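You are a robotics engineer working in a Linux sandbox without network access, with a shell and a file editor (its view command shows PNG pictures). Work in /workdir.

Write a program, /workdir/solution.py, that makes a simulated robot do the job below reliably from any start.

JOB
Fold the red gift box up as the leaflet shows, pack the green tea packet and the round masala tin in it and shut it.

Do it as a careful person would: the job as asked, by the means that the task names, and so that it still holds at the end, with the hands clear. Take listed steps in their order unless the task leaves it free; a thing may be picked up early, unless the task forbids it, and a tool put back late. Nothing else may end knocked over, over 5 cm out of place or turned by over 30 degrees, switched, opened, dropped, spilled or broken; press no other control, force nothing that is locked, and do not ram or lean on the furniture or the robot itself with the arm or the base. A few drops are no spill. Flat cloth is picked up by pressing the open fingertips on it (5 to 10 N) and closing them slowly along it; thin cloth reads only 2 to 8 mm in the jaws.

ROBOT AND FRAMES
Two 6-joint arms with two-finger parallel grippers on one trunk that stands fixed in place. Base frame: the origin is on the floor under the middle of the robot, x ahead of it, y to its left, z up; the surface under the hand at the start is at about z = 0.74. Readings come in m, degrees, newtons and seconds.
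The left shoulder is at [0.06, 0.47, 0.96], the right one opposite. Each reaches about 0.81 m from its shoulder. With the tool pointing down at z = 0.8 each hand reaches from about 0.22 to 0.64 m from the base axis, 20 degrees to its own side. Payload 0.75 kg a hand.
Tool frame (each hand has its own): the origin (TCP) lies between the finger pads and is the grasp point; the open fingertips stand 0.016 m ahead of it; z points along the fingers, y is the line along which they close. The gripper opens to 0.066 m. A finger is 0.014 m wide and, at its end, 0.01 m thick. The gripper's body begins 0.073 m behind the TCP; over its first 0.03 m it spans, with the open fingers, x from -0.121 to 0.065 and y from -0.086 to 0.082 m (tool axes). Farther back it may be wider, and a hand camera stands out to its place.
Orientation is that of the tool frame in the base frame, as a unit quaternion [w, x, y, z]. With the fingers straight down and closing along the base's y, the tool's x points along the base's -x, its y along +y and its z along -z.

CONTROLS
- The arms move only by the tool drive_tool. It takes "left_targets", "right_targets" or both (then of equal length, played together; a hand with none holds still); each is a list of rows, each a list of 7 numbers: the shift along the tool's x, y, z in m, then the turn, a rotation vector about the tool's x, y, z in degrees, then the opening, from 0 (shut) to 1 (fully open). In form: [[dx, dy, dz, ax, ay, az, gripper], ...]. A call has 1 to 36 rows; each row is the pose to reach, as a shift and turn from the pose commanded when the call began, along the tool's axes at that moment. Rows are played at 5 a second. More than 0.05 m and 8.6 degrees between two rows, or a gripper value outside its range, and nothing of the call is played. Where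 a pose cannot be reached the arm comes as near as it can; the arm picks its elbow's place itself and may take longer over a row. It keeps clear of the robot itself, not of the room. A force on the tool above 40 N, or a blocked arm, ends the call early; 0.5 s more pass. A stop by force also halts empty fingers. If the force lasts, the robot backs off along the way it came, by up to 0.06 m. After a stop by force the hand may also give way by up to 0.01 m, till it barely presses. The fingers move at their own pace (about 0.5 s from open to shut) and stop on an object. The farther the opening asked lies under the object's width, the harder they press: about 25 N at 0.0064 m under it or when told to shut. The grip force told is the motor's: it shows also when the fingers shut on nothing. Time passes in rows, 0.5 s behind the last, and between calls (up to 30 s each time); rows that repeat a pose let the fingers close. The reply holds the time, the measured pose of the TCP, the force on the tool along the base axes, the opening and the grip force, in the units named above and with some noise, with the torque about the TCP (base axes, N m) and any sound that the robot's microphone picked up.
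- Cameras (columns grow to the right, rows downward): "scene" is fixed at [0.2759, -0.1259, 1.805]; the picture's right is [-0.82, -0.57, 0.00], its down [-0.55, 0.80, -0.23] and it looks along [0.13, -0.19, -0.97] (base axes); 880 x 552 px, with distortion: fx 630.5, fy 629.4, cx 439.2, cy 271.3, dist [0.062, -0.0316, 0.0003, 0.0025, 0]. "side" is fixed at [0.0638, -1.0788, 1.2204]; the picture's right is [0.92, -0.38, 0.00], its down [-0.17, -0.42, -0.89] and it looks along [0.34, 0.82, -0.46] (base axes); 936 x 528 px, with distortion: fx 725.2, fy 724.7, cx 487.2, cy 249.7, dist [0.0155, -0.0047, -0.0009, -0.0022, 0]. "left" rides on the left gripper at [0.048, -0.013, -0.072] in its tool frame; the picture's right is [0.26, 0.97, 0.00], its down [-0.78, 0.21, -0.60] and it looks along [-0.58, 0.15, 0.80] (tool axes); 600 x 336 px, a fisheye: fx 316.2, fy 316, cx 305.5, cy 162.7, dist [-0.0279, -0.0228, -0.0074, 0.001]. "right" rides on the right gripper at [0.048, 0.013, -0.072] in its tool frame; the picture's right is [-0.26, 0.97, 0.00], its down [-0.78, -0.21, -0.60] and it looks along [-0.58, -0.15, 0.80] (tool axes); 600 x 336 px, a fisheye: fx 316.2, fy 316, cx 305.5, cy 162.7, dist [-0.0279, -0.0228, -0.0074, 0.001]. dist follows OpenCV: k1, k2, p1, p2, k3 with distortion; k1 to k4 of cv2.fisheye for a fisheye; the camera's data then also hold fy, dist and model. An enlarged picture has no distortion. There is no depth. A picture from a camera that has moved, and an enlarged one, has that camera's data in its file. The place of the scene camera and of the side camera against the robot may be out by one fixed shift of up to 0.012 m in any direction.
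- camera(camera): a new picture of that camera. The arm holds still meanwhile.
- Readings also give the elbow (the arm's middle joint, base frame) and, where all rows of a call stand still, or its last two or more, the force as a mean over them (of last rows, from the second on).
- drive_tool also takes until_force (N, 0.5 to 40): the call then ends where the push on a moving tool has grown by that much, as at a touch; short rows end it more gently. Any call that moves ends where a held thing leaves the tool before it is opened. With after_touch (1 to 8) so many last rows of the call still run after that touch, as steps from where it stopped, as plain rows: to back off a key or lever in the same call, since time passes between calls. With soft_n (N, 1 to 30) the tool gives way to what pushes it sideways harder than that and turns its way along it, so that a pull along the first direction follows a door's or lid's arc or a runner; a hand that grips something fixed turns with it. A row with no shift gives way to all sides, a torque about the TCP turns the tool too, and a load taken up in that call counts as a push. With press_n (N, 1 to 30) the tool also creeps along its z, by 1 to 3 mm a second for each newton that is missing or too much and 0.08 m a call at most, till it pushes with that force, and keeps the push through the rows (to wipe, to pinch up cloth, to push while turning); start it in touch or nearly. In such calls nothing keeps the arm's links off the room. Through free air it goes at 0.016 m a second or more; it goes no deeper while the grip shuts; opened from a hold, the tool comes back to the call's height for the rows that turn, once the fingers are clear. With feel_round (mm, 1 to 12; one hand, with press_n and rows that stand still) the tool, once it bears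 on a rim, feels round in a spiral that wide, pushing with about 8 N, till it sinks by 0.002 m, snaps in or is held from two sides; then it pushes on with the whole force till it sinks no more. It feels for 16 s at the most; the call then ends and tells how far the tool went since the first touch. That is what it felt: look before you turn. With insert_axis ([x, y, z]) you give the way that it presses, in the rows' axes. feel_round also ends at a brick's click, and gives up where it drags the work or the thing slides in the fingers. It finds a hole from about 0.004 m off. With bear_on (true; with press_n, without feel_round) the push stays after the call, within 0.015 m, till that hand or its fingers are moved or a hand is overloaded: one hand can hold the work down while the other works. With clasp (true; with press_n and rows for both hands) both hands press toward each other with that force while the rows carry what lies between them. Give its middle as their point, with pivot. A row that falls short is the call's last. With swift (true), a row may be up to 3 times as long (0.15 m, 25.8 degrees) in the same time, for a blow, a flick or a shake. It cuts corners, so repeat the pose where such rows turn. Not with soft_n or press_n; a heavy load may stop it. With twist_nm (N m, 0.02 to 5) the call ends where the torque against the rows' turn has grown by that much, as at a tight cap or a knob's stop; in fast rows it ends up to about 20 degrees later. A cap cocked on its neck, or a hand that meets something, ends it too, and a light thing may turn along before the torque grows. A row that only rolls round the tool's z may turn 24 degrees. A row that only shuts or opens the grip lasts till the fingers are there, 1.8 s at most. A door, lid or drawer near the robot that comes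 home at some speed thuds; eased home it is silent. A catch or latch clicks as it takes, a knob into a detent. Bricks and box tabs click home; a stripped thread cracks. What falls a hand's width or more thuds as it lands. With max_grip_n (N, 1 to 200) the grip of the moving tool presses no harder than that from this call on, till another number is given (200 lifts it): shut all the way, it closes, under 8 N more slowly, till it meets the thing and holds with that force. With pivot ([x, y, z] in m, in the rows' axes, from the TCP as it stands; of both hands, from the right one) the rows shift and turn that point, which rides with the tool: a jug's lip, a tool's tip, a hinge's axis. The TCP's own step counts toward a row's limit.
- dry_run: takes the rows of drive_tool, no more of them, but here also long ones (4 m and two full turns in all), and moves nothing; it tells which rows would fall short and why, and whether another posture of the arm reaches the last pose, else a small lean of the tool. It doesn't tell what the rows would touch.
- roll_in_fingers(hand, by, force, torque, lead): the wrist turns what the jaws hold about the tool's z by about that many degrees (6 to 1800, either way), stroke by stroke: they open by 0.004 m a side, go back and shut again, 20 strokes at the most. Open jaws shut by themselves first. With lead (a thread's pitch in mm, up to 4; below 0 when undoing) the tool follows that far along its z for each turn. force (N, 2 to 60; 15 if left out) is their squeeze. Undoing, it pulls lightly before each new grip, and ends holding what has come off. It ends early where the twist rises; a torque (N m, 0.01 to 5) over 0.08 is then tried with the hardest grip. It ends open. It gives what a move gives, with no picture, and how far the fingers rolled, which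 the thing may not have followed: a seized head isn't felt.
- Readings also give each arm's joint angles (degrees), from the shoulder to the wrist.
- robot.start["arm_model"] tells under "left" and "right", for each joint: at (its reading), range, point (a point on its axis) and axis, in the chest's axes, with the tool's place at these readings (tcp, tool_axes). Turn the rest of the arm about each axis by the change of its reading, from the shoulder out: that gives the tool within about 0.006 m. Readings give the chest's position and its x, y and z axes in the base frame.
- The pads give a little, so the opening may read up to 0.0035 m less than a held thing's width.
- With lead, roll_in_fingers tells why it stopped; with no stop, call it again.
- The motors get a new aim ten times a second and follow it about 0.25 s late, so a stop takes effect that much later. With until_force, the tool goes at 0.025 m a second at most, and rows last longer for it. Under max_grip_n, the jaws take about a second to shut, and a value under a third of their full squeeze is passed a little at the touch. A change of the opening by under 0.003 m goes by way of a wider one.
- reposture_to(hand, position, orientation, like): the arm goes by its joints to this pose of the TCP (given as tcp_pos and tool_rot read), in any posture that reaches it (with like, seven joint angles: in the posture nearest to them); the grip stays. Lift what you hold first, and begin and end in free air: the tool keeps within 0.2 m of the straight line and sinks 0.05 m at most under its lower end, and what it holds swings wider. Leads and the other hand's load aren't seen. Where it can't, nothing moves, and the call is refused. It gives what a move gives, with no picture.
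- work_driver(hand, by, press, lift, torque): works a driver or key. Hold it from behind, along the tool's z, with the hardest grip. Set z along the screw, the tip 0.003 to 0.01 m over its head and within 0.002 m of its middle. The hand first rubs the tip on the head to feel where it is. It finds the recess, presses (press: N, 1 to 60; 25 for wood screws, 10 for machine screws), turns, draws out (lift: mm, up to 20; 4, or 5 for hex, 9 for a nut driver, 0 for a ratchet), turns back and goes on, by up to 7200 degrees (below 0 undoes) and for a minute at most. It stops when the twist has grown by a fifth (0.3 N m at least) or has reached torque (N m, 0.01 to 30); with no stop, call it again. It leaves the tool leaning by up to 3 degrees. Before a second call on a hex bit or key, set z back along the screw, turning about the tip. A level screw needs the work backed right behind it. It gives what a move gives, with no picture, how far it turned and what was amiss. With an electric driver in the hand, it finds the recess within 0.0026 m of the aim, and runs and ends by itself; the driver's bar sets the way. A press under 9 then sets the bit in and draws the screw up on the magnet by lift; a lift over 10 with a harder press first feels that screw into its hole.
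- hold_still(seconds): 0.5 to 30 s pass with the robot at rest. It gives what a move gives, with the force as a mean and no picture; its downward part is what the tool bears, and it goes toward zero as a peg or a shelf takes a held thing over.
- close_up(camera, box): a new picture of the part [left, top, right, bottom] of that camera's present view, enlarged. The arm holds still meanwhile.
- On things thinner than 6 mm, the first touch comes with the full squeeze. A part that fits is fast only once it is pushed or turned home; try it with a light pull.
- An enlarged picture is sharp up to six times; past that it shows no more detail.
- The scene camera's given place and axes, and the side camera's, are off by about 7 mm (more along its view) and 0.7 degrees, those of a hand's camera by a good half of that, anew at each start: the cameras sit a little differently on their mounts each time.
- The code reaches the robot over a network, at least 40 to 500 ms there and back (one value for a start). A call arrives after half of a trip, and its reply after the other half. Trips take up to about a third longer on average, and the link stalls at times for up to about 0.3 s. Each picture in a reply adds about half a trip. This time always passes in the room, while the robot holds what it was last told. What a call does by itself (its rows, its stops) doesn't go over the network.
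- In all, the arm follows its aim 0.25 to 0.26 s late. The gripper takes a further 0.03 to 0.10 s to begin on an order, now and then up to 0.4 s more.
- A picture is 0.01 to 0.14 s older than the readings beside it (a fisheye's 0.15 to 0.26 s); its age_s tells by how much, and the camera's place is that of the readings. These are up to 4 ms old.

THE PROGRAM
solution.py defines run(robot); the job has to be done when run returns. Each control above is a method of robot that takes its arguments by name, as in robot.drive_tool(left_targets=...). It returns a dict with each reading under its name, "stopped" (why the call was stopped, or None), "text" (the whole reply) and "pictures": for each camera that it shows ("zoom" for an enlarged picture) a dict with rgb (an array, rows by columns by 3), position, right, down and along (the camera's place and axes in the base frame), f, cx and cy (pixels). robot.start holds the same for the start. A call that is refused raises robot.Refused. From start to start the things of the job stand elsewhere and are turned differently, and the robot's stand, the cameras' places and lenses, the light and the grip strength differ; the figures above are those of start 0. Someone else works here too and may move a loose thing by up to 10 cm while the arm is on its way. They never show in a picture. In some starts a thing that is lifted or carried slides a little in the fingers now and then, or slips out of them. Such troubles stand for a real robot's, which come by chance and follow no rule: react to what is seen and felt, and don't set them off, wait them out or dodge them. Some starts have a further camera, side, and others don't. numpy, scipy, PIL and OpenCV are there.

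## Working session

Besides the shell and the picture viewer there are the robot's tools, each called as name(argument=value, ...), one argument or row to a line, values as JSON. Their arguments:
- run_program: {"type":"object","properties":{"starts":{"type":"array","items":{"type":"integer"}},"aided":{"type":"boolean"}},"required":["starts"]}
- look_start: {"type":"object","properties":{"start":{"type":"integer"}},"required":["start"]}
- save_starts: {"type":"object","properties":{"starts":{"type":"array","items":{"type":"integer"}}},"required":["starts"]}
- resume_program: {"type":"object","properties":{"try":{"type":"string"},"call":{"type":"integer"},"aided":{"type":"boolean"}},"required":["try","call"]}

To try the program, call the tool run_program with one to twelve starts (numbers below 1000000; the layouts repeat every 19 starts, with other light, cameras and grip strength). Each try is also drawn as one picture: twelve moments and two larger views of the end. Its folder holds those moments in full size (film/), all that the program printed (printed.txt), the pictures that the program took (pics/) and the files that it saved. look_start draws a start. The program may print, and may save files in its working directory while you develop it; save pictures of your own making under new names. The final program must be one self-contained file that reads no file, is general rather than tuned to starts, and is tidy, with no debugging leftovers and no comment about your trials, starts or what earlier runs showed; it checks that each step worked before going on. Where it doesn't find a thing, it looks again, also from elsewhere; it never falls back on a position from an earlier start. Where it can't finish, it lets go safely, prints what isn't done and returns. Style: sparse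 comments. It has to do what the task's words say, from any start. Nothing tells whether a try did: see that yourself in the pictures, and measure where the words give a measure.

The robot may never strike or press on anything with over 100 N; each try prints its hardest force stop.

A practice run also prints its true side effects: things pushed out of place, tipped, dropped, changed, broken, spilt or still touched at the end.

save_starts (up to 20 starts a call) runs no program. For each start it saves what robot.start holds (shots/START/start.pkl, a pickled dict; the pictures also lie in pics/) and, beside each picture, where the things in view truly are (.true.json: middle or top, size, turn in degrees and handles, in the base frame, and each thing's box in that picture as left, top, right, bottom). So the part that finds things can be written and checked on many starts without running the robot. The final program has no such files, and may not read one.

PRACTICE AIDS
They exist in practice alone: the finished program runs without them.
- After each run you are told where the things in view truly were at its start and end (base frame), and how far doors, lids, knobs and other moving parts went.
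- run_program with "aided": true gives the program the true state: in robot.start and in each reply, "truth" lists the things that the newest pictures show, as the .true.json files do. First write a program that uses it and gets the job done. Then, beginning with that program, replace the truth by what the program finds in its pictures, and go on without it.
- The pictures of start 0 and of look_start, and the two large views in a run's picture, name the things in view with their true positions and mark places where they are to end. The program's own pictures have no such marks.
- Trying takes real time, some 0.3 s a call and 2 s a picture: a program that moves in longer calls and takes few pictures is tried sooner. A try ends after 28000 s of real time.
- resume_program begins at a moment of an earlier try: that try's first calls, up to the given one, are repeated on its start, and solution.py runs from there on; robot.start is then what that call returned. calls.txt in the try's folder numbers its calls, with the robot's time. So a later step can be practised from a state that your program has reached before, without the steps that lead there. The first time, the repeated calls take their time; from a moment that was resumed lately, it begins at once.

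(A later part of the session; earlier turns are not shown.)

```bash
cd /workdir; cat src/d_paths.py
```

```text
# Waypoints are (place in mm, orientation, opening in mm, push in N) in the box's frame. s = 1 is its right side.

def raised(point, mm):
    return (point[0] + mm * Z, *point[1:3], 0)


def backed(point, mm):
    return (point[0] - mm * point[1][:, 2], *point[1:3], 0)


def opened(point, *openings):
    return [(*point[:2], g, point[3]) for g in openings]


def pushed(point, *pushes):
    return [(*point[:3], n) for n in pushes]


class Flap:
    """A flat flap to raise: one fingertip pins the card behind its crease, the other hooks its edge, and the tool leans."""

    def __init__(self, hinge, out, length, tool_x, lean=46):
        self.hinge, self.out, self.length, self.lean = V(*hinge, 2), out, length, lean
        self.axis, self.R = np.cross(out, Z), aimed(-Z, tool_x)

    def pose(self, inset, lean, width, push=0, up=0, grip=None):
        S = rot(self.axis, lean)
        return (self.hinge - self.out * (inset + 10) + S @ self.out * (width / 2 + 10) + up * Z, S @ self.R, width if grip is None else grip, push)

    def path(self):
        return [self.pose(5, 0, 66, up=45), self.pose(5, 0, 66), self.pose(5, self.lean, 48)]


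def front_flaps():
    return [Flap((x, -56), -Y, 57.5, sign * X) for x in (40, -40) for sign in (1, -1)]


def ear_flaps(s):
    return [Flap((s * 83.3, 79), s * X, 52, sign * Y) for sign in (-1, 1)]


def inner_flap(s):
    return Flap((s * 148.7, 0), s * X, 56.6, Y, 42)


def on_front(x, sign, angle, opening=0, push=0, tool=None, r=35, off=0):
    """A pinch on the front wall, r from its crease; the tool may stand at another angle than the wall."""
    z = -V(0, -cosd(tool or angle), sind(tool or angle))
    return (V(x, -56, 1) + r * V(0, -cosd(angle), sind(angle)) + off * np.cross(X, z), aimed(z, sign * X), opening, push)


def front_wall_path(x, sign, angle):
    tool = max(62, angle)
    p, R, _, _ = on_front(x, sign, angle, tool=tool, r=46)
    p, across = p + 11 * R[:, 2], np.cross(X, R[:, 2]) * min((tool - angle) / 4, 6)
    entry = (p + across, R, 36, 0)
    skewed = on_front(x, sign, 148, 7, 4, 139, off=2.5)
    return {"enter": [backed(entry, 45), entry],
            "shut": opened((p, R, 0, 0), 24, 12, 0, 0, 0),
            "bend": [on_front(x, sign, a, 0, 2) for a in np.linspace(tool, 137, 14)] + [on_front(x, sign, 137, 7, 3, off=2.5)] + [skewed] * 3,
            "ease": [on_front(x, sign, 137, 7, 1, off=2.5)] + [on_front(x, sign, a, 0, 1) for a in range(132, 86, -5)],
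            "leave": opened(on_front(x, sign, 86), 0, 10, 25, 36, 36) + [on_front(x, sign, 86, 36, r=85)]}


def on_back_ear(s, wall, ear, opening=0, push=0):
    t = V(0, cosd(wall), sind(wall))
    e = cosd(ear) * s * X + sind(ear) * np.cross(X, t)
    return (V(s * 83.3, 56, 1) + 33 * t + 29 * e, aimed(-cosd(30) * e - sind(30) * t, -t), opening, push)


def back_wall_path(s, wall, ear):
    turns = V(0, 15, 30, 60, 80, 95, 115, 134, 142, 146)
    ears = V(56, 52, 45, 25, 5, -5, -12, -20, -26, -28)
    if wall < 20:
        R = on_back_ear(s, 0, 56)[1]
        p, across = V(s * (83.3 + 40 * cosd(ear)), 95, 1 + 40 * sind(ear)) + 10 * R[:, 2], V(-s * sind(56), 0, cosd(56))
        entry = (p + 5 * across, R, 28, 0)
        shut = [(p + off * across, R, g, n) for off, g, n in ((2, 20, 0), (1, 12, 0), (1, 0, 0), (2, 0, 0), (3, 0, 0))]
        shut += pushed(on_back_ear(s, 0, 56), 2, 2) + opened(on_back_ear(s, 0, 56), 6, 6, 0, 0, 0)
    else:
        entry = on_back_ear(s, wall, ear, 30)
        shut = opened(entry, 20, 10, 0, 0, 0)
    free = on_back_ear(s, 86, 0)
    return {"enter": [backed(entry, 42), entry],
            "shut": shut,
            "bend": [on_back_ear(s, w, e, 0, 1 if w < 140 else 4) for w, e in zip(turns, ears) if w > wall + 5],
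            "ease": [on_back_ear(s, w, e) for w, e in ((134, -20), (115, -12), (95, -5))] + [free],
            "leave": opened(free, 20, 36, 36) + [backed(opened(free, 36)[0], 50)]}


def back_ear_path(s):
    t, z = V(0, cosd(84), sind(84)), -V(s * sind(54) * cosd(15), -sind(54) * sind(15), cosd(54))
    R = aimed(z, -Z)
    tips = V((-7, -10, 0), (-7, 10, 0), (7, -10, 0), (7, 10, 0)) @ R.T

    def behind(ear, height, r=42):
        e, n = cosd(ear) * s * X + sind(ear) * np.cross(X, t), sind(ear) * s * X - cosd(ear) * np.cross(X, t)
        return (V(s * 83.3, 56, 1) + r * e + height * t + n * (1 - (tips @ n).min()), R, 0, 0)

    sweep = ((0, 17, 40), (20, 17, 40), (38, 18, 40), (55, 18, 40), (72, 19, 40), (90, 19, 40), (115, 18, 41), (137, 16, 43), (144, 15, 44))
    return {"enter": [backed(behind(-18, 20), 45), behind(-18, 16)],
            "bend": [behind(*w) for w in sweep],
            "ease": [behind(*w) for w in ((120, 14), (100, 12), (85, 11), (60, 11))],
            "leave": [backed(behind(60, 11), 70)]}


def front_ear_path(s, start=-4):
    def pinch(ear, wall=85, opening=0):
        t = V(0, -cosd(wall), sind(wall))
        e = cosd(ear) * s * X + sind(ear) * np.cross(t, X)
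        return (V(s * 83.3, -56, 1) + 38 * e + 30 * t, aimed(-t, e), opening, 0)

    entry = pinch(start, 86, 30)
    return {"enter": [backed(entry, 42), entry],
            "shut": opened(entry, 15, 0, 0, 0),
            "bend": [pinch(a) for a in np.linspace(start, 152, 11)[1:]],
            "ease": [pinch(130), pinch(110), pinch(95, 86), pinch(88, 88), pinch(88, 88)],
            "leave": opened(pinch(88, 88), 8, 16, 24, 24) + [backed(pinch(88, 88, 24), 42)]}


def by_side(s, x, z, lean=0, opening=0, push=0, y=-12):
    w = V(-s * sind(lean), 0, -cosd(lean))
    return (V(s * x, y, z), aimed(w, Y), opening, push * w)


def raise_side_path(s, outer, bend):
    """Shut fingers push the side's free edge up, then break the crease of its rim."""
    def at_edge(outer, bend):
        a = outer + bend
        x, z = V(86, 1) + sum(r * V(cosd(b), sind(b)) for r, b in ((57.9, outer), (4.8, outer + 0.28 * bend), (1, a - 90), (56.6 - 12 * (a > 90), a)))
        return by_side(s, x + 10, max(z - 12 * (a <= 90), 3))

    def corner(x, z, lean=35):
        return by_side(s, x + 10 * cosd(lean), z - 10 * sind(lean), lean)

    x = abs(at_edge(outer, bend)[0][0])
    crease = ((132, 20), (128, 25), (121, 35), (111, 43), (99, 48), (87, 50), (86, 58), (85, 66), (82, 71), (79, 69))
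    return {"enter": [by_side(s, x + 10, 45), by_side(s, x + 10, 11)],
            "raise": [by_side(s, x + 8, 3), by_side(s, x, 3), by_side(s, x - 3, 3)]
            + [at_edge(*w) for w in ((5, 30), (10, 34), (20, 38), (32, 40), (48, 42), (62, 42), (75, 42))],
            "ease": [at_edge(60, 38), at_edge(40, 34), corner(175, 70, 15), corner(165, 30), corner(150, 18)],
            "crease": [corner(*w) for w in crease] + [by_side(s, 86.5, 62.5, 35, push=6), by_side(s, 84.5, 61.5, 20, push=10)] + [by_side(s, 83, 60, push=14)] * 2,
            "leave": [by_side(s, 85, 66), by_side(s, 100, 90, 10), by_side(s, 115, 97, 10, 30), by_side(s, 141, 85, 28, 66)]}


def roll_side_path(s):
    """One finger rolls the inner wall over while the other backs the outer wall; then both squeeze."""
    def inner(x, z, lean, opening=66):
        return by_side(s, x + opening / 2 * cosd(lean), z - opening / 2 * sind(lean), lean, opening)

    def between(x, z, lean, outer=88.5):
        return inner(x, z, lean, (outer - x) / cosd(lean))

    over = ((62, 66, 28, 102), (58, 65, 28, 93), (52, 63, 28), (48, 50, 14), (50, 35, 0), (53, 22, 0, 88), (58, 14, 0, 88), (64, 11, 0, 87), (68, 11, 0, 87))
    return {"enter": [inner(112, 100, 28)],
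            "roll": [inner(110, 80, 28), inner(102, 68, 28), inner(82, 69, 28), inner(62, 67, 28)] + [between(*w) for w in over],
            "squeeze": [by_side(s, 83.6 - max(g - 7, 0) / 2, 11, 0, g) for g in (14, 10, 6, 0, 0, 0, 0, 0)],
            "leave": opened(by_side(s, 83.6, 12), 12, 24, 24) + [by_side(s, 83.6, 82, 0, 24)]}


def press_side_path(s):
    top = by_side(s, 83.6, 60, y=-5)
    return {"enter": [raised(top, 24), raised(top, 6)],
            "press": pushed(top, 0, 0, 6, 6, 12, 12, 18, 18, 24, 24, 24),
            "leave": [*pushed(top, 12, 0), raised(top, 30)]}


def pin_path(s):
    """Open fingertips press the flat side wall on the board."""
    z = V(-s * sind(40), 0, -cosd(40))
    point = (V(s * 115, 0, 6.5), aimed(z, -Z), 66, 0)
    return {"enter": [raised(backed(point, 40), 20), raised(point, 8)],
            "hold": pushed(point, 0, 0, 7, 14, 14),
            "leave": [point, raised(point, 15), raised(backed(point, 50), 30)]}


def clamp_path(s, tilt=50):
    """The fingers pinch the front wall from the side and press it on the board."""
    point = (V(s * 27, -57, 41), aimed(V(-s * sind(tilt), 0, -cosd(tilt)), -Z), 30, 0)
    return {"enter": [raised(point, 45), point],
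            "hold": opened(point, 15, 0, 0, 0, 0) + [(*point[:2], 0, n) for n in (5, 10, 10)],
            "leave": opened(point, 0, 15, 30, 30) + [raised(point, 45)]}


def flat_handles():
    return [(V(x, y, 2), aimed(-Z, V(cosd(a), sind(a), 0)), 66, 0) for x, y in ((0, 40), (0, 150), (100, 0), (-100, 0)) for a in (0, 90, 180, 270)]


def wall_handles(angle):
    S = rot(X, 90 - angle)
    return [(V(s * 28, -56, 1) + S @ V(0, 0, 37), S @ aimed(V(-s * sind(tilt), 0, -cosd(tilt)), sign * X), 30, 0)
            for tilt in (0, 28) for s in (1, -1) for sign in (1, -1)]


def lid_offset(angles, height):
    """How far the open lid lies behind the back crease at this height."""
    back = angles["back"]
    return 58 * cosd(back) + (height - 58) * cosd(back + angles.get("lid", 0))


def wing_path(s, offset=0):
    z = V(-s * sind(60), 0, -cosd(60))

    def sweep(wing, brace=None):
        y = 56 + offset
        c = V(s * (81.2 + 38 * cosd(wing)), y - 38 * sind(wing), 112) + V(s * sind(wing), cosd(wing), 0) * (1 + 5 * abs(cosd(wing)))
        opening = 50 if brace is None else y + brace - c[1] - 5
        return (c + (5 + opening / 2) * Y, aimed(z, -Z), opening, 0)

    return {"enter": [backed(sweep(-20), 40), sweep(-20)],
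            "bend": [sweep(w) for w in range(0, 111, 11)] + [sweep(122, 10), sweep(135, 4), sweep(146, 1), sweep(158, 1), sweep(158, 1)],
            "ease": [sweep(135, 4), sweep(110), sweep(90), sweep(75)],
            "leave": [backed(sweep(75), 50)]}


def upright(angle):
    return V(0, cosd(angle), sind(angle))


def tuck_crease(back, lid):
    return V(0, 56, 1) + 58 * upright(back) + 109 * upright(back + lid)


def tuck_path(sign, back=90, lid=0, start=0):
    def pinch(tuck, opening=0, push=0):
        t = upright(back + lid + tuck)
        return (tuck_crease(back, lid) + 30 * t, aimed(-t, sign * X), opening, -push * upright(back + lid))

    rest = pinch(48, 26)
    return {"enter": [backed(pinch(start, 30), 45), pinch(start, 30)],
            "shut": opened(pinch(start), 15, 0, 0, 0) + [pinch(start, 0, 4)],
            "bend": [pinch(a, 0, 4) for a in np.linspace(start, 88, 10)[1:]],
            "ease": [pinch(a, 0, 2) for a in (78, 68, 58, 48)],
            "leave": opened(rest, 8, 20, 26) + [backed(rest, 45)]}


def shut_path(sign, back=90, lid=0, tuck=47):
    """One finger lies on the lid and the other keeps the tuck bent, till the tuck is inside the front wall."""
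    def fold(tuck, r, gap):
        a = back + lid
        c, m = tuck_crease(back, lid), upright(a + 90)
        finger = c + r * upright(a + tuck) + upright(a + tuck - 90)
        opening = (finger - c) @ m + 1 + gap
        return (finger - m * opening / 2, aimed(-upright(a), sign * X), opening, 0)

    def carry(turn, lean, opening, r):
        a = max(90 + turn, back + lid)
        c = tuck_crease(back, a - back) - r * upright(a) + upright(a - 90)
        return (c + upright(a - lean + 90) * opening / 2, aimed(-upright(a - lean), sign * X), opening, 0)

    down = ((0, 0, 31, 10), (10, 7, 31, 14), (20, 14, 31, 18), (26, 15, 27.5, 21), (32, 16, 24, 24), (38, 17, 24, 25), (48, 19, 24, 26), (58, 21, 24, 27), (70, 23, 24, 28))
    flat = ((72, 38, 28, 27), (74, 56, 42, 26), (76, 76, 62, 25), (83, 83, 62, 25), (90, 90, 62, 25))
    end = carry(*flat[-1])
    return {"enter": [backed(fold(tuck, 40, 12), 35), backed(fold(tuck, 40, 12), 5)],
            "fold": [fold(a, r, gap) for a, r, gap in ((60, 37, 12), (75, 34, 12), (90, 32, 12), (100, 31, 10)) if a > tuck],
            "carry": [carry(*w) for w in down],
            "press": [carry(*w) for w in flat] + pushed(end, 5, 5),
            "leave": [end, raised(end, 60)]}


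def pick_path(name, turn, lean):
    """In the thing's frame. The tool's x points along turn and its body leans the other way."""
    ahead = V(cosd(turn), sind(turn), 0)
    point = (ahead * (-16 if name == TEA else 0) + (3 + 7 * sind(lean)) * Z, aimed(ahead * sind(lean) - Z * cosd(lean), ahead), 66, 0)
    return {"enter": [raised(point, 60), point], "leave": [raised(point, 80)]}


def pack_path(name, lean):
    x, y, opening = (-23, -12, 58) if name == TEA else (14, 16, 63)
    point = (V(x, y, 6 + 7 * sind(lean)), aimed(Y * sind(lean) - Z * cosd(lean), Y), opening, 0)
    above = backed(point, 85)
    return {"enter": [raised(above, 10), backed(point, 25)], "lower": [point], "leave": [backed(point, 25), above]}


def nudge_path(x, y, lean=14):
    """Shut fingers push the tin from x to the right side of the box."""
    R = aimed(Y * sind(lean) - Z * cosd(lean), Y)
    start, end = ((V(u - 38, y, 9), R, 0, 0) for u in (x - 8, 42))
    return {"enter": [backed(start, 75), start], "push": [end], "leave": [(end[0] - 6 * X, *end[1:]), backed((end[0] - 6 * X, *end[1:]), 75)]}


def key_poses(path):
    """A thinned list of a path's waypoints that still bounds it."""
    if isinstance(path, dict):
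        path = [point for leg in path.values() for point in leg]
    keys = path[:1]
    for point in path[1:]:
        if all(np.linalg.norm(point[0] - k[0]) > 28 or np.trace(point[1] @ k[1].T) < 1 + 2 * cosd(9) for k in keys):
            keys.append(point)
    return keys
```

```bash
cd /workdir; cat src/e_room.py src/f_eyes.py src/g_worker.py src/z_dev.py
```

```text
class NoRoom(Trouble):
    pass


class Room:
    """What stands round the robot: the board, the leaflet behind it, the loose things, and the robot's own trunk."""

    def __init__(self, arms):
        self.arms, self.board, self.things = arms, None, {}

    def thing_points(self, without=None):
        points = [to_world(at, np.insert(np.vstack([rim_points(THINGS[name], 25)[:, :2], THINGS[name][::3]] if name == TEA else THINGS[name][::3]), 2, 17, 1))
                  for name, at in self.things.items() if name != without]
        return np.vstack([V(9, 9, 9), *points])

    def off_board(self, points):
        """By how many mm the farthest of the points lies beyond the board's edge."""
        return (np.abs(to_local(self.board, points.reshape(-1, 3))[:, :2]) - (420, 210)).max(-1).reshape(points.shape[:-1]).max(-1)

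    def open_air(self, points):
        """Distance in mm from the trunk, the shoulders and the leaflet."""
        x, y, z = np.moveaxis(points * 1000, -1, 0)
        gap = np.minimum(np.maximum(x - 180, np.abs(z - 822) - 48), np.maximum(np.hypot(x - 60, np.abs(y) - 470) - 105, np.abs(z - 950) - 130))
        if self.board is not None:
            across = to_local(self.board, points.reshape(-1, 3))[:, 1].reshape(x.shape)
            gap = np.minimum(gap, 222 + 0.5 * (z - 746) - across)
        return np.minimum(gap, 600 - y).min(-1)

    def clearance(self, arm, q, blocks, points):
        """For postures q: the least gap in mm from hand and forearm to the room and to points, and the hand's corners."""
        p, R, joints, _ = arm.links(q)
        hand = p[..., None, :] + corners(blocks) @ np.swapaxes(R, -1, -2) / 1000
        gap = np.minimum(self.open_air(hand), gap_to(blocks, (points - p[..., None, :]) @ R * 1000).min(-1))
        wrist = joints[..., 4, :] - arm.shoulder
        return np.minimum(np.minimum(gap, forearm_gap(joints, points)), 1000 * np.hypot(wrist[..., 0], wrist[..., 1]) - 175), hand

    def margin(self, hand, path, stations, tall=None, without=None, continuous=False):
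        """For each station and each bend of the wrist, how many degrees the path keeps from the arm's limits."""
        arm, keys = self.arms[hand], key_poses(path)
        P, R = to_world(stations, np.array([k[0] for k in keys])), place(stations)[1][..., None, :, :] @ np.array([k[1] for k in keys])
        blocks, low, result = gripper(max(k[2] for k in keys)), [k[0][2] < 7 for k in keys], []
        for flip in (False, True):
            q, room = arm.ik(P, R, flip)
            room = np.degrees(np.minimum(room, np.abs(q[..., 4]) - 0.15).min(-1))
            room[np.ptp(q, axis=-2).max(-1) > 4.4] = -9
            if continuous:
                room[(np.abs(np.diff(q, axis=-3)).max((-1, -2, -3)) > 1)] = -9
            ok = room > 0
            if ok.any():
                gap, outline = self.clearance(arm, q[ok], blocks, self.thing_points(without))
                if tall is not None:
                    gap = np.minimum(gap, forearm_gap(arm.links(q[ok])[2], to_world(stations[ok], tall)[:, None]))
                if any(low) and without is None:
                    gap[:, 0] = np.minimum(gap[:, 0], 4 - self.off_board(outline[:, low, :16].reshape(len(gap), -1, 3)))
                room[ok] = np.minimum(room[ok], (gap.min(-1) - 8) / 1.5)
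            result.append(room)
        return np.stack(result, -1)

    def standing(self, stations, angles, overhang):
        """By how many mm the box at these stations keeps clear; its base may jut out over the board's edge by overhang."""
        points = dots(angles)
        outer = points[ConvexHull(points + 0.01 * np.sin(np.arange(points.size)).reshape(-1, 3)).vertices]
        gap = np.minimum(self.open_air(to_world(stations, outer)), overhang - self.off_board(to_world(stations, V((86, 56, 0), (-86, 56, 0), (86, -56, 0), (-86, -56, 0)))))
        ok = gap > 0
        near = cKDTree(points[points[:, 2] < 30, :2]).query(to_local(stations[ok], self.thing_points())[..., :2], distance_upper_bound=60)[0]
        gap[ok] = np.minimum(gap[ok], near.min(-1) - 20)
        return gap

    def route(self, hand, goal, blocks, points):
        """Postures that lead from the arm's aim to goal, clear of points. The wrist flips only between two of them."""
        arm = self.arms[hand]
        ends = [arm.aim, goal]
        nodes = list(ends)
        for q in ends:
            p, R = arm.fk(q)
            outward = unit((arm.shoulder - p) * (1, 1, 0)) + 0.6 * X
            for shift in (0.05 * Z, 0.12 * Z, 0.22 * Z, -0.1 * R[:, 2], 0.06 * Z + 0.12 * outward, 0.18 * Z + 0.12 * outward):
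                nodes += [n for n, room in [arm.ik(p + shift, R, q[4] < 0)] if room > 0.02]
        for x, y, z, tilt in ((0.3, 0.42, 1.0, 0), (0.34, 0.33, 1.1, 40), (0.36, 0.45, 1.05, 40), (0.36, 0.15, 1.12, 45)):
            p = V(x, y * np.sign(arm.shoulder[1]), z)
            R = rot(np.cross(p - arm.shoulder, Z), tilt) @ DOWN
            nodes += [n for n, room in (arm.ik(p, R, flip) for flip in (False, True)) if room > 0.02]

        def gaps(q):
            gap, outline = self.clearance(arm, q, blocks, points)
            return np.minimum(gap, (outline[..., 2].min(-1) - BOARD_Z) * 1000)

        allowed, tips = gaps(np.array(ends)) - 3, arm.fk(np.array(ends))[0]

        def lack(a, b):
            q = np.linspace(a, b, int(length(a, b) / 0.06) + 3)
            if a[4] * b[4] < 0:
                return np.max(45 - gaps(q))
            away = np.linalg.norm(arm.fk(q)[0][:, None] - tips, axis=-1)
            return np.max(np.minimum((allowed + 250 * away).min(1), 22) - gaps(q))

        def length(a, b):
            return np.abs((a - b) * (2, 2, 2, 1, 1, 1)).max()

        queue, reached = [(0, 0, True, [0])], set()
        while queue:
            cost, worst, checked, trail = heapq.heappop(queue)
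            if trail[-1] in reached:
                continue
            if not checked:
                short = max(lack(nodes[trail[-2]], nodes[trail[-1]]), 0)
                heapq.heappush(queue, (cost + 0.7 * short, max(worst, short), True, trail))
            elif trail[-1] == 1:
                if worst > 20:
                    break
                return [nodes[i] for i in trail]
            else:
                reached.add(trail[-1])
                for i in set(range(len(nodes))) - reached:
                    heapq.heappush(queue, (cost + 0.1 + length(nodes[trail[-1]], nodes[i]), worst, False, trail + [i]))
        raise Trouble("the %s hand has no free way" % hand)


def forearm_gap(joints, points):
    a, d = joints[..., 2:3, :], joints[..., 4:5, :] - joints[..., 2:3, :]
    t = np.clip(((points - a) * d).sum(-1) / (d * d).sum(-1), 0, 1)
    return 1000 * np.linalg.norm(points - a - t[..., None] * d, axis=-1).min(-1) - 30


def turn_between(a, b):
    return (b - a + 180) % 360 - 180


def distance(a, b):
    """Between places of the box, in mm, with a degree counted as 2.5 mm."""
    return np.hypot(1000 * np.linalg.norm((a - b)[..., :2], axis=-1), 2.5 * turn_between(a[..., 2], b[..., 2]))


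STATIONS = np.stack(np.meshgrid(np.arange(0.24, 0.6, 0.015), np.arange(-0.5, 0.25, 0.02), np.arange(-180, 180, 7.5)), -1).reshape(-1, 3)


def tall_points(angles):
    points = dots(angles)
    return points[points[:, 2] > 150][::2] if points[:, 2].max() > 160 else None


def team_margin(room, team, stations, angles):
    """A team is a list of (hand, paths); each hand must be able to follow one of its paths."""
    worst, tall = np.full(len(stations), 99.0), tall_points(angles)
    for hand, paths in team:
        ok = worst > 0
        if ok.any():
            worst[ok] = np.minimum(worst[ok], np.max([room.margin(hand, path, stations[ok], tall).max(-1) for path in paths], 0))
    return worst


def find_slide(room, start, goal, angles, handles):
    """A hand, a handle and a row of stations that take the box to goal in one grip, or None."""
    t = np.linspace(0, 1, 17)[:, None]
    turn = turn_between(start[2], goal[2])
    along, across = place(room.board)[1].T[:2]
    bends = ((0, 0), (0, -0.04), (0, 0.04), (0.07, 0), (-0.07, 0), (0.07, -0.05), (0.07, 0.04), (0, -0.08))
    ways = np.array([start + np.r_[goal[:2] - start[:2], total] * t + np.minimum(2 * np.sin(np.pi * t), 1) * (a * along + b * across)
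                     for total in (turn, turn - 360 * np.sign(turn)) if abs(total) < 250 for a, b in bends])
    clear = room.standing(ways.reshape(-1, 3), angles, 25).reshape(ways.shape[:-1])
    ways = ways[(clear > min(clear[0, 0] - 1, 0)).all(-1)]
    length = distance(ways[:, 1:], ways[:, :-1]).sum(1)
    for hand in ("right", "left") if len(ways) else ():
        margins = np.array([room.margin(hand, [handle], ways, tall_points(angles), continuous=True).min(1).max(-1) for handle in handles])
        score = np.minimum(margins, 12) - 0.03 * length - 0.3 * np.arange(len(handles))[:, None] - 999 * (margins < 1.5)
        if score.max() > -500:
            handle, way = np.unravel_index(score.argmax(), score.shape)
            return hand, handles[handle], ways[way]
    return None


def good_stations(room, at, angles, teams, near):
    """Stations that suit one of the teams, the best first, as (cost, station, team). Staying put is cheapest."""
    stations = np.vstack([at, STATIONS[room.standing(STATIONS, angles, -3) > 0]])
    cost = 70 + 0.15 * distance(stations, at) + (0 if near is None else 0.8 * distance(stations, V(*near)))
    cost[0] -= 70 if room.standing(at[None], angles, 12)[0] > -15 else -200
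    found = []
    for chunk in np.array_split(np.argsort(cost), len(cost) // 400 + 1):
        if len(found) > 30 and cost[chunk[0]] > min(f[0] for f in found):
            break
        margins = np.array([team_margin(room, team, stations[chunk], angles) for team in teams])
        found += [(cost[i] + 14 * max(9 - m.max(), 0), stations[i], m.argmax()) for i, m in zip(chunk, margins.T) if m.max() > 1.5]
    spread = []
    for entry in sorted(found, key=lambda f: f[0]):
        if len(spread) < 14 and all(distance(entry[1], other[1]) > 18 + 3 * len(spread) for other in spread):
            spread.append(entry)
    return spread


def plan_station(room, at, angles, teams, handles, near=None):
    """A team's index and the next slide toward a good station for it; no slide if the box may stay."""
    goals = good_stations(room, at, angles, teams, near)
    if not goals:
        raise NoRoom("there is no place on the board where the hands reach the box")

    def direct(goals):
        for _, station, team in goals:
            slide = None if distance(station, at) < 1 else find_slide(room, at, station, angles, handles)
            if slide or distance(station, at) < 1:
                return team, slide
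        return None

    def by_a_stop():
        stops = STATIONS[room.standing(STATIONS, angles, 5) > 0]
        legs = np.c_[distance(stops, at), distance(stops, goals[0][1])]
        for stop in stops[np.argsort(legs.sum(1) + 0.3 * legs.max(1))[:2000:50]]:
            slide = find_slide(room, at, stop, angles, handles)
            if slide and any(find_slide(room, stop, goal[1], angles, handles) for goal in goals[:2]):
                return goals[0][2], slide
        return None

    best = sum(goal[0] < goals[0][0] + 90 for goal in goals)
    plan = direct(goals[:best]) or by_a_stop() or direct(goals[best:])
    if not plan:
        raise NoRoom("the box can't be slid to a place where the hands reach it")
    return plan


class Eyes:
    """The cameras, with their places and the arms' joint offsets learned from views of the flat blank."""

    def __init__(self, robot, body):
        self.robot, self.body, self.scene = robot, body, robot.start["pictures"]["scene"]
        self.grey = {name: balance(picture["rgb"]) for name, picture in robot.start["pictures"].items()}
        self.fix = {name: np.zeros(6) for name in (*HANDS, "scene")}
        self.mount, self.sightings = {}, []
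        for hand in HANDS:
            (p, R), (eye, C) = body.arm[hand].told, given_pose(robot.start["pictures"][hand])
            self.mount[hand] = (eye - p) @ R, R.T @ C

    def pose(self, camera, q=None, picture=None):
        fix = self.fix[camera]
        if camera == "scene":
            eye, C = given_pose(picture or self.scene)
            return eye + fix[:3], exp(fix[3:]) @ C
        arm, (eye, C) = self.body.arm[camera], self.mount[camera]
        p, R = arm.fk((arm.q if q is None else q) + arm.offset)
        return p + R @ (eye + fix[:3]), R @ exp(fix[3:]) @ C

    def view(self, camera, picture=None):
        picture = picture or self.robot.camera(camera=camera)["pictures"][camera]
        view = View(picture, *self.pose(camera, picture=picture), self.grey[camera], (1.5, 0.2) if camera == "scene" else (0.7, 0.25))
        for hand, arm in self.body.arm.items():
            p, R, joints, _ = arm.links(arm.q + arm.offset)
            parts = list(p + corners(gripper(arm.width * 1000)).reshape(-1, 8, 3) @ R.T / 1000) if hand != camera else []
            if camera == "scene":
                ball = 0.035 * np.r_[np.eye(3), -np.eye(3)]
                parts += [np.r_[a + ball, b + ball] for a, b in (joints[1:3], joints[[2, 4]])]
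            for part in parts:
                if ((part - view.eye) @ view.R[:, 2]).min() > 0.03:
                    view.hide(part)
        view.done_hiding()
        return view

    def zoom(self, points):
        """The scene camera's view, enlarged to these points."""
        whole = View({**self.scene, "rgb": self.scene["rgb"][:4, :4]}, *self.pose("scene"), self.grey["scene"], None)
        uv, size = whole.pixels(points), V(*self.scene["rgb"].shape[1::-1])
        half = size * np.clip(((np.ptp(uv, axis=0) + 50) / size).max(), 0.2, 1) / 2
        middle = np.clip((uv.min(0) + uv.max(0)) / 2, half, size - half)
        box = [int(v) for v in (*(middle - half), *(middle + half))]
        return self.view("scene", self.robot.close_up(camera="scene", box=box)["pictures"]["zoom"])

    def sight(self, camera, view, at):
        """Records where the camera stands against the flat blank, if the blank shows well enough."""
        view.slack = (15, 3)
        fit = Fit([view], at, {})
        fit.search(48, 9, 8)
        fit.refine({}, (14, 10, 7, 5, 3.5, 2.5, 2, 2), pinned=True)
        found, seen = (count.sum() for count in fit.score())
        if found < max(60, 0.6 * seen):
            return False
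        origin, B = place(fit.at)
        origin, B = origin + B @ fit.drift[0, :3] / 1000, B @ exp(np.radians(fit.drift[0, 3:]))
        spread = 3 * fit.doubt[3:, 3:] + np.diag(np.repeat((0.3, 0.1) if camera == "scene" else (0.8, 0.2), 3) ** 2)
        q = None if camera == "scene" else self.body.arm[camera].q
        turn = view.R.T @ self.pose(camera, q)[1]
        self.sightings.append((camera, q, (view.eye - origin) @ B, B.T @ view.R @ turn, np.linalg.inv(np.linalg.cholesky(spread))))
        return True

    def adjust(self, at):
        """Fits the blank's place, the cameras' places and the joint offsets to all sightings."""
        arms = self.body.arm
        prior = np.r_[np.tile(np.r_[np.radians([1, 1.5, 1.5, 2.5, 2.5, 2.5]), [0.003] * 3, np.radians([0.3] * 3)], 2), [0.009] * 3, np.radians([0.5] * 3)]

        def apply(x):
            for k, hand in enumerate(HANDS):
                arms[hand].offset, self.fix[hand] = (x[:30] * prior)[12 * k:12 * k + 12].reshape(2, 6)
            self.fix["scene"] = x[24:30] * prior[24:]
            return at + x[30:] * (0.01, 0.01, 1)

        def residuals(x):
            origin, B = place(apply(x))
            rows = [x[:30]]
            for camera, q, eye, C, weight in self.sightings:
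                p, R = self.pose(camera, q)
                r = weight @ np.r_[(p - R @ C.T @ eye - origin) @ B * 1000, np.degrees(log(B.T @ R @ C.T))]
                rows.append(r / (1 + r @ r / 40) ** 0.25)
            return np.concatenate(rows)

        before = {hand: arm.offset for hand, arm in arms.items()}
        start = np.r_[np.concatenate([np.r_[arms[h].offset, self.fix[h]] for h in HANDS] + [self.fix["scene"]]) / prior, 0, 0, 0]
        at = apply(least_squares(residuals, start, ftol=1e-4).x)
        for hand, arm in arms.items():
            arm.aim = arm.aim + arm.offset - before[hand]
        return at


class Worker:
    """Moves the hands about the box and keeps track of it."""

    def __init__(self, robot):
        self.robot, self.body = robot, Body(robot)
        self.arm, self.eyes = self.body.arm, Eyes(robot, self.body)
        self.room = Room(self.arm)
        self.at, self.angles, self.holding = None, {}, {}

    def wait(self, seconds=0.5):
        self.body.take(self.robot.hold_still(seconds=seconds))

    def world(self, points, at=None):
        origin, B = place(self.at if at is None else at)
        return [(origin + B @ p / 1000, B @ R, None if g is None else g / 1000, -n * Z if np.isscalar(n) else B @ n) for p, R, g, n in points]

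    def go(self, hand, points, step=0.035, limit=None, at=None):
        self.body.move(step=step, limit=limit, **{hand: self.world(points, at)})

    def obstacles(self, hand, without=None):
        other = self.arm[partner(hand)]
        p, R, joints, _ = other.links(other.aim)
        blocks = gripper(other.width * 1000)
        points = [p + np.r_[corners(blocks), blocks.mean(1)] @ R.T / 1000, np.linspace(joints[2], joints[4], 8) - 0.03 * Z, self.room.thing_points(without)]
        return np.vstack(points + ([] if self.at is None else [to_world(self.at, dots(self.angles))]))

    def travel(self, hand, goal, opening=None, load=None):
        arm = self.arm[hand]
        blocks = gripper(1000 * max(opening or 0, arm.width), bool(load))
        nodes, rows = self.room.route(hand, goal, blocks, self.obstacles(hand, load)), []
        arm.bias = 0.3 * arm.bias
        for a, b in zip(nodes, nodes[1:]):
            if a[4] * b[4] < 0:
                if rows:
                    self.body.play({hand: rows})
                self.body.repose(hand, b)
                rows = []
                continue
            p, R = arm.fk(np.linspace(a, b, 21))
            turn = np.degrees(np.arccos(np.clip(((R[1:] * R[:-1]).sum((1, 2)) - 1) / 2, -1, 1)))
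            n = int(20 * max(np.linalg.norm(np.diff(p, axis=0), axis=1).max() / 0.04, turn.max() / 7.5) * (1.3 if load else 1)) + 1
            rows += [(q, arm.grip, 0 * Z) for q in np.linspace(a, b, n + 1)[1:]]
        rows.append((goal, arm.grip, 0 * Z))
        if opening is not None:
            rows[len(rows) // 2:] = [(q, opening, push) for q, _, push in rows[len(rows) // 2:]]
        self.body.play({hand: rows}, None if load else 200)

    def park(self, hand):
        arm = self.arm[hand]
        p = V(0.3, 0.42 if hand == "left" else -0.47, 1.0)
        q = arm.ik(p, rot(Z, 40 if hand == "left" else -40) @ DOWN, False)[0]
        if np.abs(q - arm.aim).max() > 0.1:
            self.travel(hand, q)

    def viewpoints(self, hand, count):
        """Postures, as unlike as can be, from which the hand's camera sees the blank."""
        arm, rng = self.arm[hand], np.random.default_rng(0)
        roll, bearing, tilt, far, aside = rng.random((5, 3000))
        R = about(2, 2 * np.pi * bearing) @ about(1, np.radians(55) * tilt) @ about(2, 2 * np.pi * roll) @ DOWN
        eye = self.eyes.mount[hand][0]
        ray = R @ unit(-eye * (0.8, 1, 1))
        target = to_world(self.at, V(0, 60, 0)) + aside[:, None] * 0.1 * unit((arm.shoulder - place(self.at)[0]) * (1, 1, 0))
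        p = target - ray * (0.2 + 0.25 * far[:, None] ** 2) - R @ eye
        q, room = arm.ik(p, R, rng.random(3000) < 0.2)
        ok = (room > 0.1) & (np.abs(q[:, 4]) > 0.35) & (p[:, 2] > 0.82) & (ray[:, 2] < -0.5)
        q, far = q[ok], far[ok]
        gap, outline = self.room.clearance(arm, q, gripper(66), self.obstacles(hand)[::3])
        ok = (gap > 35) & (outline[..., 2].min(-1) > 0.8) & (far <= np.percentile(far, 45))
        q, chosen = q[ok], [arm.aim]
        for k in range(min(count, len(q))):
            unlike = np.linalg.norm((q[:, None] - chosen) * (3, 3, 3, 1, 1.5, 0.7), axis=-1).min(1)
            chosen.append(q[(unlike * ((q[:, 4] < 0) == (hand == "right" and k >= count - 3))).argmax()])
        tour = [chosen.pop(0)]
        while chosen:
            tour.append(chosen.pop(np.argmin([np.abs(c - tour[-1]).max() + 9 * (c[4] * tour[-1][4] < 0) for c in chosen])))
        return tour[1:]

    def find_blank(self, view):
        fit = Fit([view], red_middle(view) * (1, 1, 0), {})
        fit.search(130, 180, 13)
        fit.search(15, 6, 5)
        fit.refine({})
        found, seen = (count.sum() for count in fit.score())
        if found < max(100, 0.55 * seen):
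            raise Trouble("the flat box is not in sight")
        self.at = fit.at

    def find_things(self, views):
        for name in THINGS:
            at, score = max((find_thing(view, name, self.room.board, 480) for view in views), key=lambda found: found[1])
            at, score = find_thing(self.eyes.zoom(to_world(at, V((-60, -60, 17), (60, 60, 17)))), name, at, 24)
            if score > 0.4:
                self.room.things[name] = at

    def calibrate(self):
        eyes = self.eyes
        view = eyes.view("scene", eyes.scene)
        self.room.board = find_board(view, red_middle(view))
        for hand in HANDS:
            self.body.repose(hand, self.arm[hand].aim)
            self.park(hand)
        self.wait()
        self.find_blank(eyes.view("scene"))
        eyes.sight("scene", eyes.zoom(to_world(self.at, dots({}))), self.at)
        for hand, count in (("left", LEFT_VIEWS), ("right", RIGHT_VIEWS)):
            for q in self.viewpoints(hand, count):
                self.travel(hand, q, OPEN)
                self.wait()
                if eyes.sight(hand, eyes.view(hand), self.at):
                    self.at = eyes.adjust(self.at)
            self.park(hand)
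        self.wait()
        view = eyes.view("scene")
        self.room.board = find_board(view, self.room.board)
        self.find_things([view])


def partner(hand):
    return HANDS[hand == "left"]


import time, pickle, traceback
np.set_printoptions(precision=3,suppress=True,linewidth=200)
LOG=open('log.txt','a')
def note(*a): print(*a,file=LOG,flush=True)
class Spy:
    """counts calls, keeps truth, logs stops"""
    def __init__(s,robot,n=0):
        s._r=robot; s.start=robot.start; s.Refused=robot.Refused; s.n=n; s.T={}; s.clock=0; s.upd(robot.start)
    def upd(s,r):
        s.clock=r.get('clock',s.clock)
        for t in r.get('truth') or []: s.T[t['name'].replace('red gift box','').strip()]=dict(t,n=s.n)
    def __getattr__(s,k):
        f=getattr(s._r,k)
        def g(**a):
            r=f(**a); s.n+=1; s.upd(r)
            if r.get('stopped'): note('  STOP',s.n,r['stopped'][:110])
            for m in re.findall(r'heard:.*|.*out of reach.*',r['text']) if k!='dry_run' else []: note('  TEXT',s.n,m[:150])
            return r
        return g
    def at(s,n=''): t=s.T[n]; return V(*t['centre'][:2],t['yaw'])
def dump(name,obj): pickle.dump(obj,open(name+'.pkl','wb'))
```

```bash
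cd /workdir; for n in 0 13 4 6 20 21 24 29 34; do echo == $n; grep -c True runs/065_start$n/log.txt; grep -c "left True" runs/065_start$n/log.txt; grep -v True runs/065_start$n/log.txt | cut -c1-200; done
```

```text
== 0
21
3
44 84.8 right False
box [3.38  0.144 0.363] board [1.124 1.479 0.167] [('round', array([  1.024,  -0.221, -16.   ])), ('green', array([   1.724,   -0.821, -180.95 ]))]
left [-0.1  1.  -0.5  2.3  0.8 -2. ] [ 2.034  3.539  1.759 -0.291  0.135 -0.062]
right [ 0.6  0.2 -0.2 -1.3 -0.9  1.1] [ 1.849 -2.659  5.383  0.19  -0.097  0.041]
== 13
24
5
box [ 4.948  2.028 -0.336] board [4.55  3.258 0.167] [('round', array([  3.45 ,   0.858, -90.   ])), ('green', array([   4.55 ,    1.858, -179.8  ]))]
left [ 0.3 -0.7  0.6 -0.2 -0.3  2.3] [ 1.645 -0.364 -5.904 -0.231 -0.481  0.033]
right [-0.5 -0.4  0.5  2.5 -2.1  1.7] [1.655 1.347 1.582 0.195 0.099 0.018]
== 4
28
9
box [ 1.824  1.623 -0.063] board [-0.095  0.959  0.5  ] [('round', array([   0.205,    2.259, -106.   ])), ('green', array([-0.095,  0.559, -0.9  ]))]
left [ 1.  -0.1 -0.1 -1.8  0.8  0.2] [ 1.     0.321 -5.486 -0.237 -0.022 -0.002]
right [ 0.   0.1 -0.2  0.6 -0.9  0.4] [-0.613 -2.23  -2.859  0.416  0.251  0.023]
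== 6
28
9
box [ 6.41   1.447 -0.36 ] board [ 4.064 -0.903  0.5  ] [('round', array([  6.064,   1.997, -73.   ])), ('green', array([6.564, 0.697, 0.15 ]))]
left [-0.2  0.1  0.1  1.  -2.3  1.3] [-0.137  2.225 -1.619 -0.075  0.246  0.   ]
right [ 0.5  0.2 -0.3 -1.  -1.9  0.9] [ 0.477  1.575 -5.015 -0.05  -0.391  0.001]
== 20
28
9
box [9.359 2.387 0.799] board [8.517 3.69  0.5  ] [('round', array([  8.117,   2.39 , -52.   ])), ('green', array([7.517, 1.69 , 0.15 ]))]
left [ 0.8  0.1 -0.1 -0.7 -1.1 -1.8] [ 1.809  0.896 -3.023 -0.192 -0.116 -0.038]
right [ 0.7  0.  -0.1 -1.  -3.3 -0.5] [ 0.698  2.431  7.695 -0.174  0.148 -0.026]
== 21
28
9
box [-6.726 -0.152  0.381] board [-7.471 -0.449  0.5  ] [('round', array([ -7.471,  -0.849, 116.   ])), ('green', array([  -7.171,    0.251, -179.85 ]))]
left [ 1.4 -0.6  0.4 -3.7  2.6 -2.4] [ 7.262  0.055 -4.405  0.045  0.154 -0.051]
right [-0.7 -0.1 -0.   1.9  2.5  0.3] [-3.111  1.59   5.691 -0.177  0.01  -0.016]
== 24
28
9
box [-0.075 -0.756  0.113] board [ 1.852 -1.086  0.   ] [('round', array([ -1.148,  -1.086, 171.   ])), ('green', array([-0.848, -1.086, -0.85 ]))]
left [-1.   0.2 -0.1  3.3 -0.3  0.8] [ 3.624 -1.433 -3.077  0.177  0.015  0.015]
right [ 1.3 -0.1  0.2 -3.5 -0.6 -3.3] [ 2.27   2.899  0.825 -0.2   -0.014 -0.067]
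== 29
26
8
22 32.8 left False
51 86.4 right False
box [ 3.041 -1.781 -0.344] board [ 3.485 -0.502 -0.333] [('round', array([ 4.085, -2.902, 68.   ])), ('green', array([ 3.085, -3.202,  0.15 ]))]
left [-0.2 -0.2  0.6  0.3 -1.9 -0.1] [ 3.008 -1.136 -3.569  0.244 -0.187  0.001]
right [-0.6 -0.3  0.5  0.8 -0.9 -2.7] [-4.968 -4.198  5.86  -0.258  0.071 -0.013]
== 34
28
9
box [4.014 2.715 0.114] board [4.084 3.562 0.333] [('round', array([   3.984,    1.562, -177.   ])), ('green', array([1.984, 1.162, 0.1  ]))]
left [ 0.   0.  -0.3  1.   0.5 -1.9] [ 4.705  3.147 -2.425 -0.161 -0.002 -0.064]
right [ 0.6  0.3 -0.4 -0.4 -1.6  0.1] [ 2.468  0.281 -5.969 -0.186  0.169  0.005]
```

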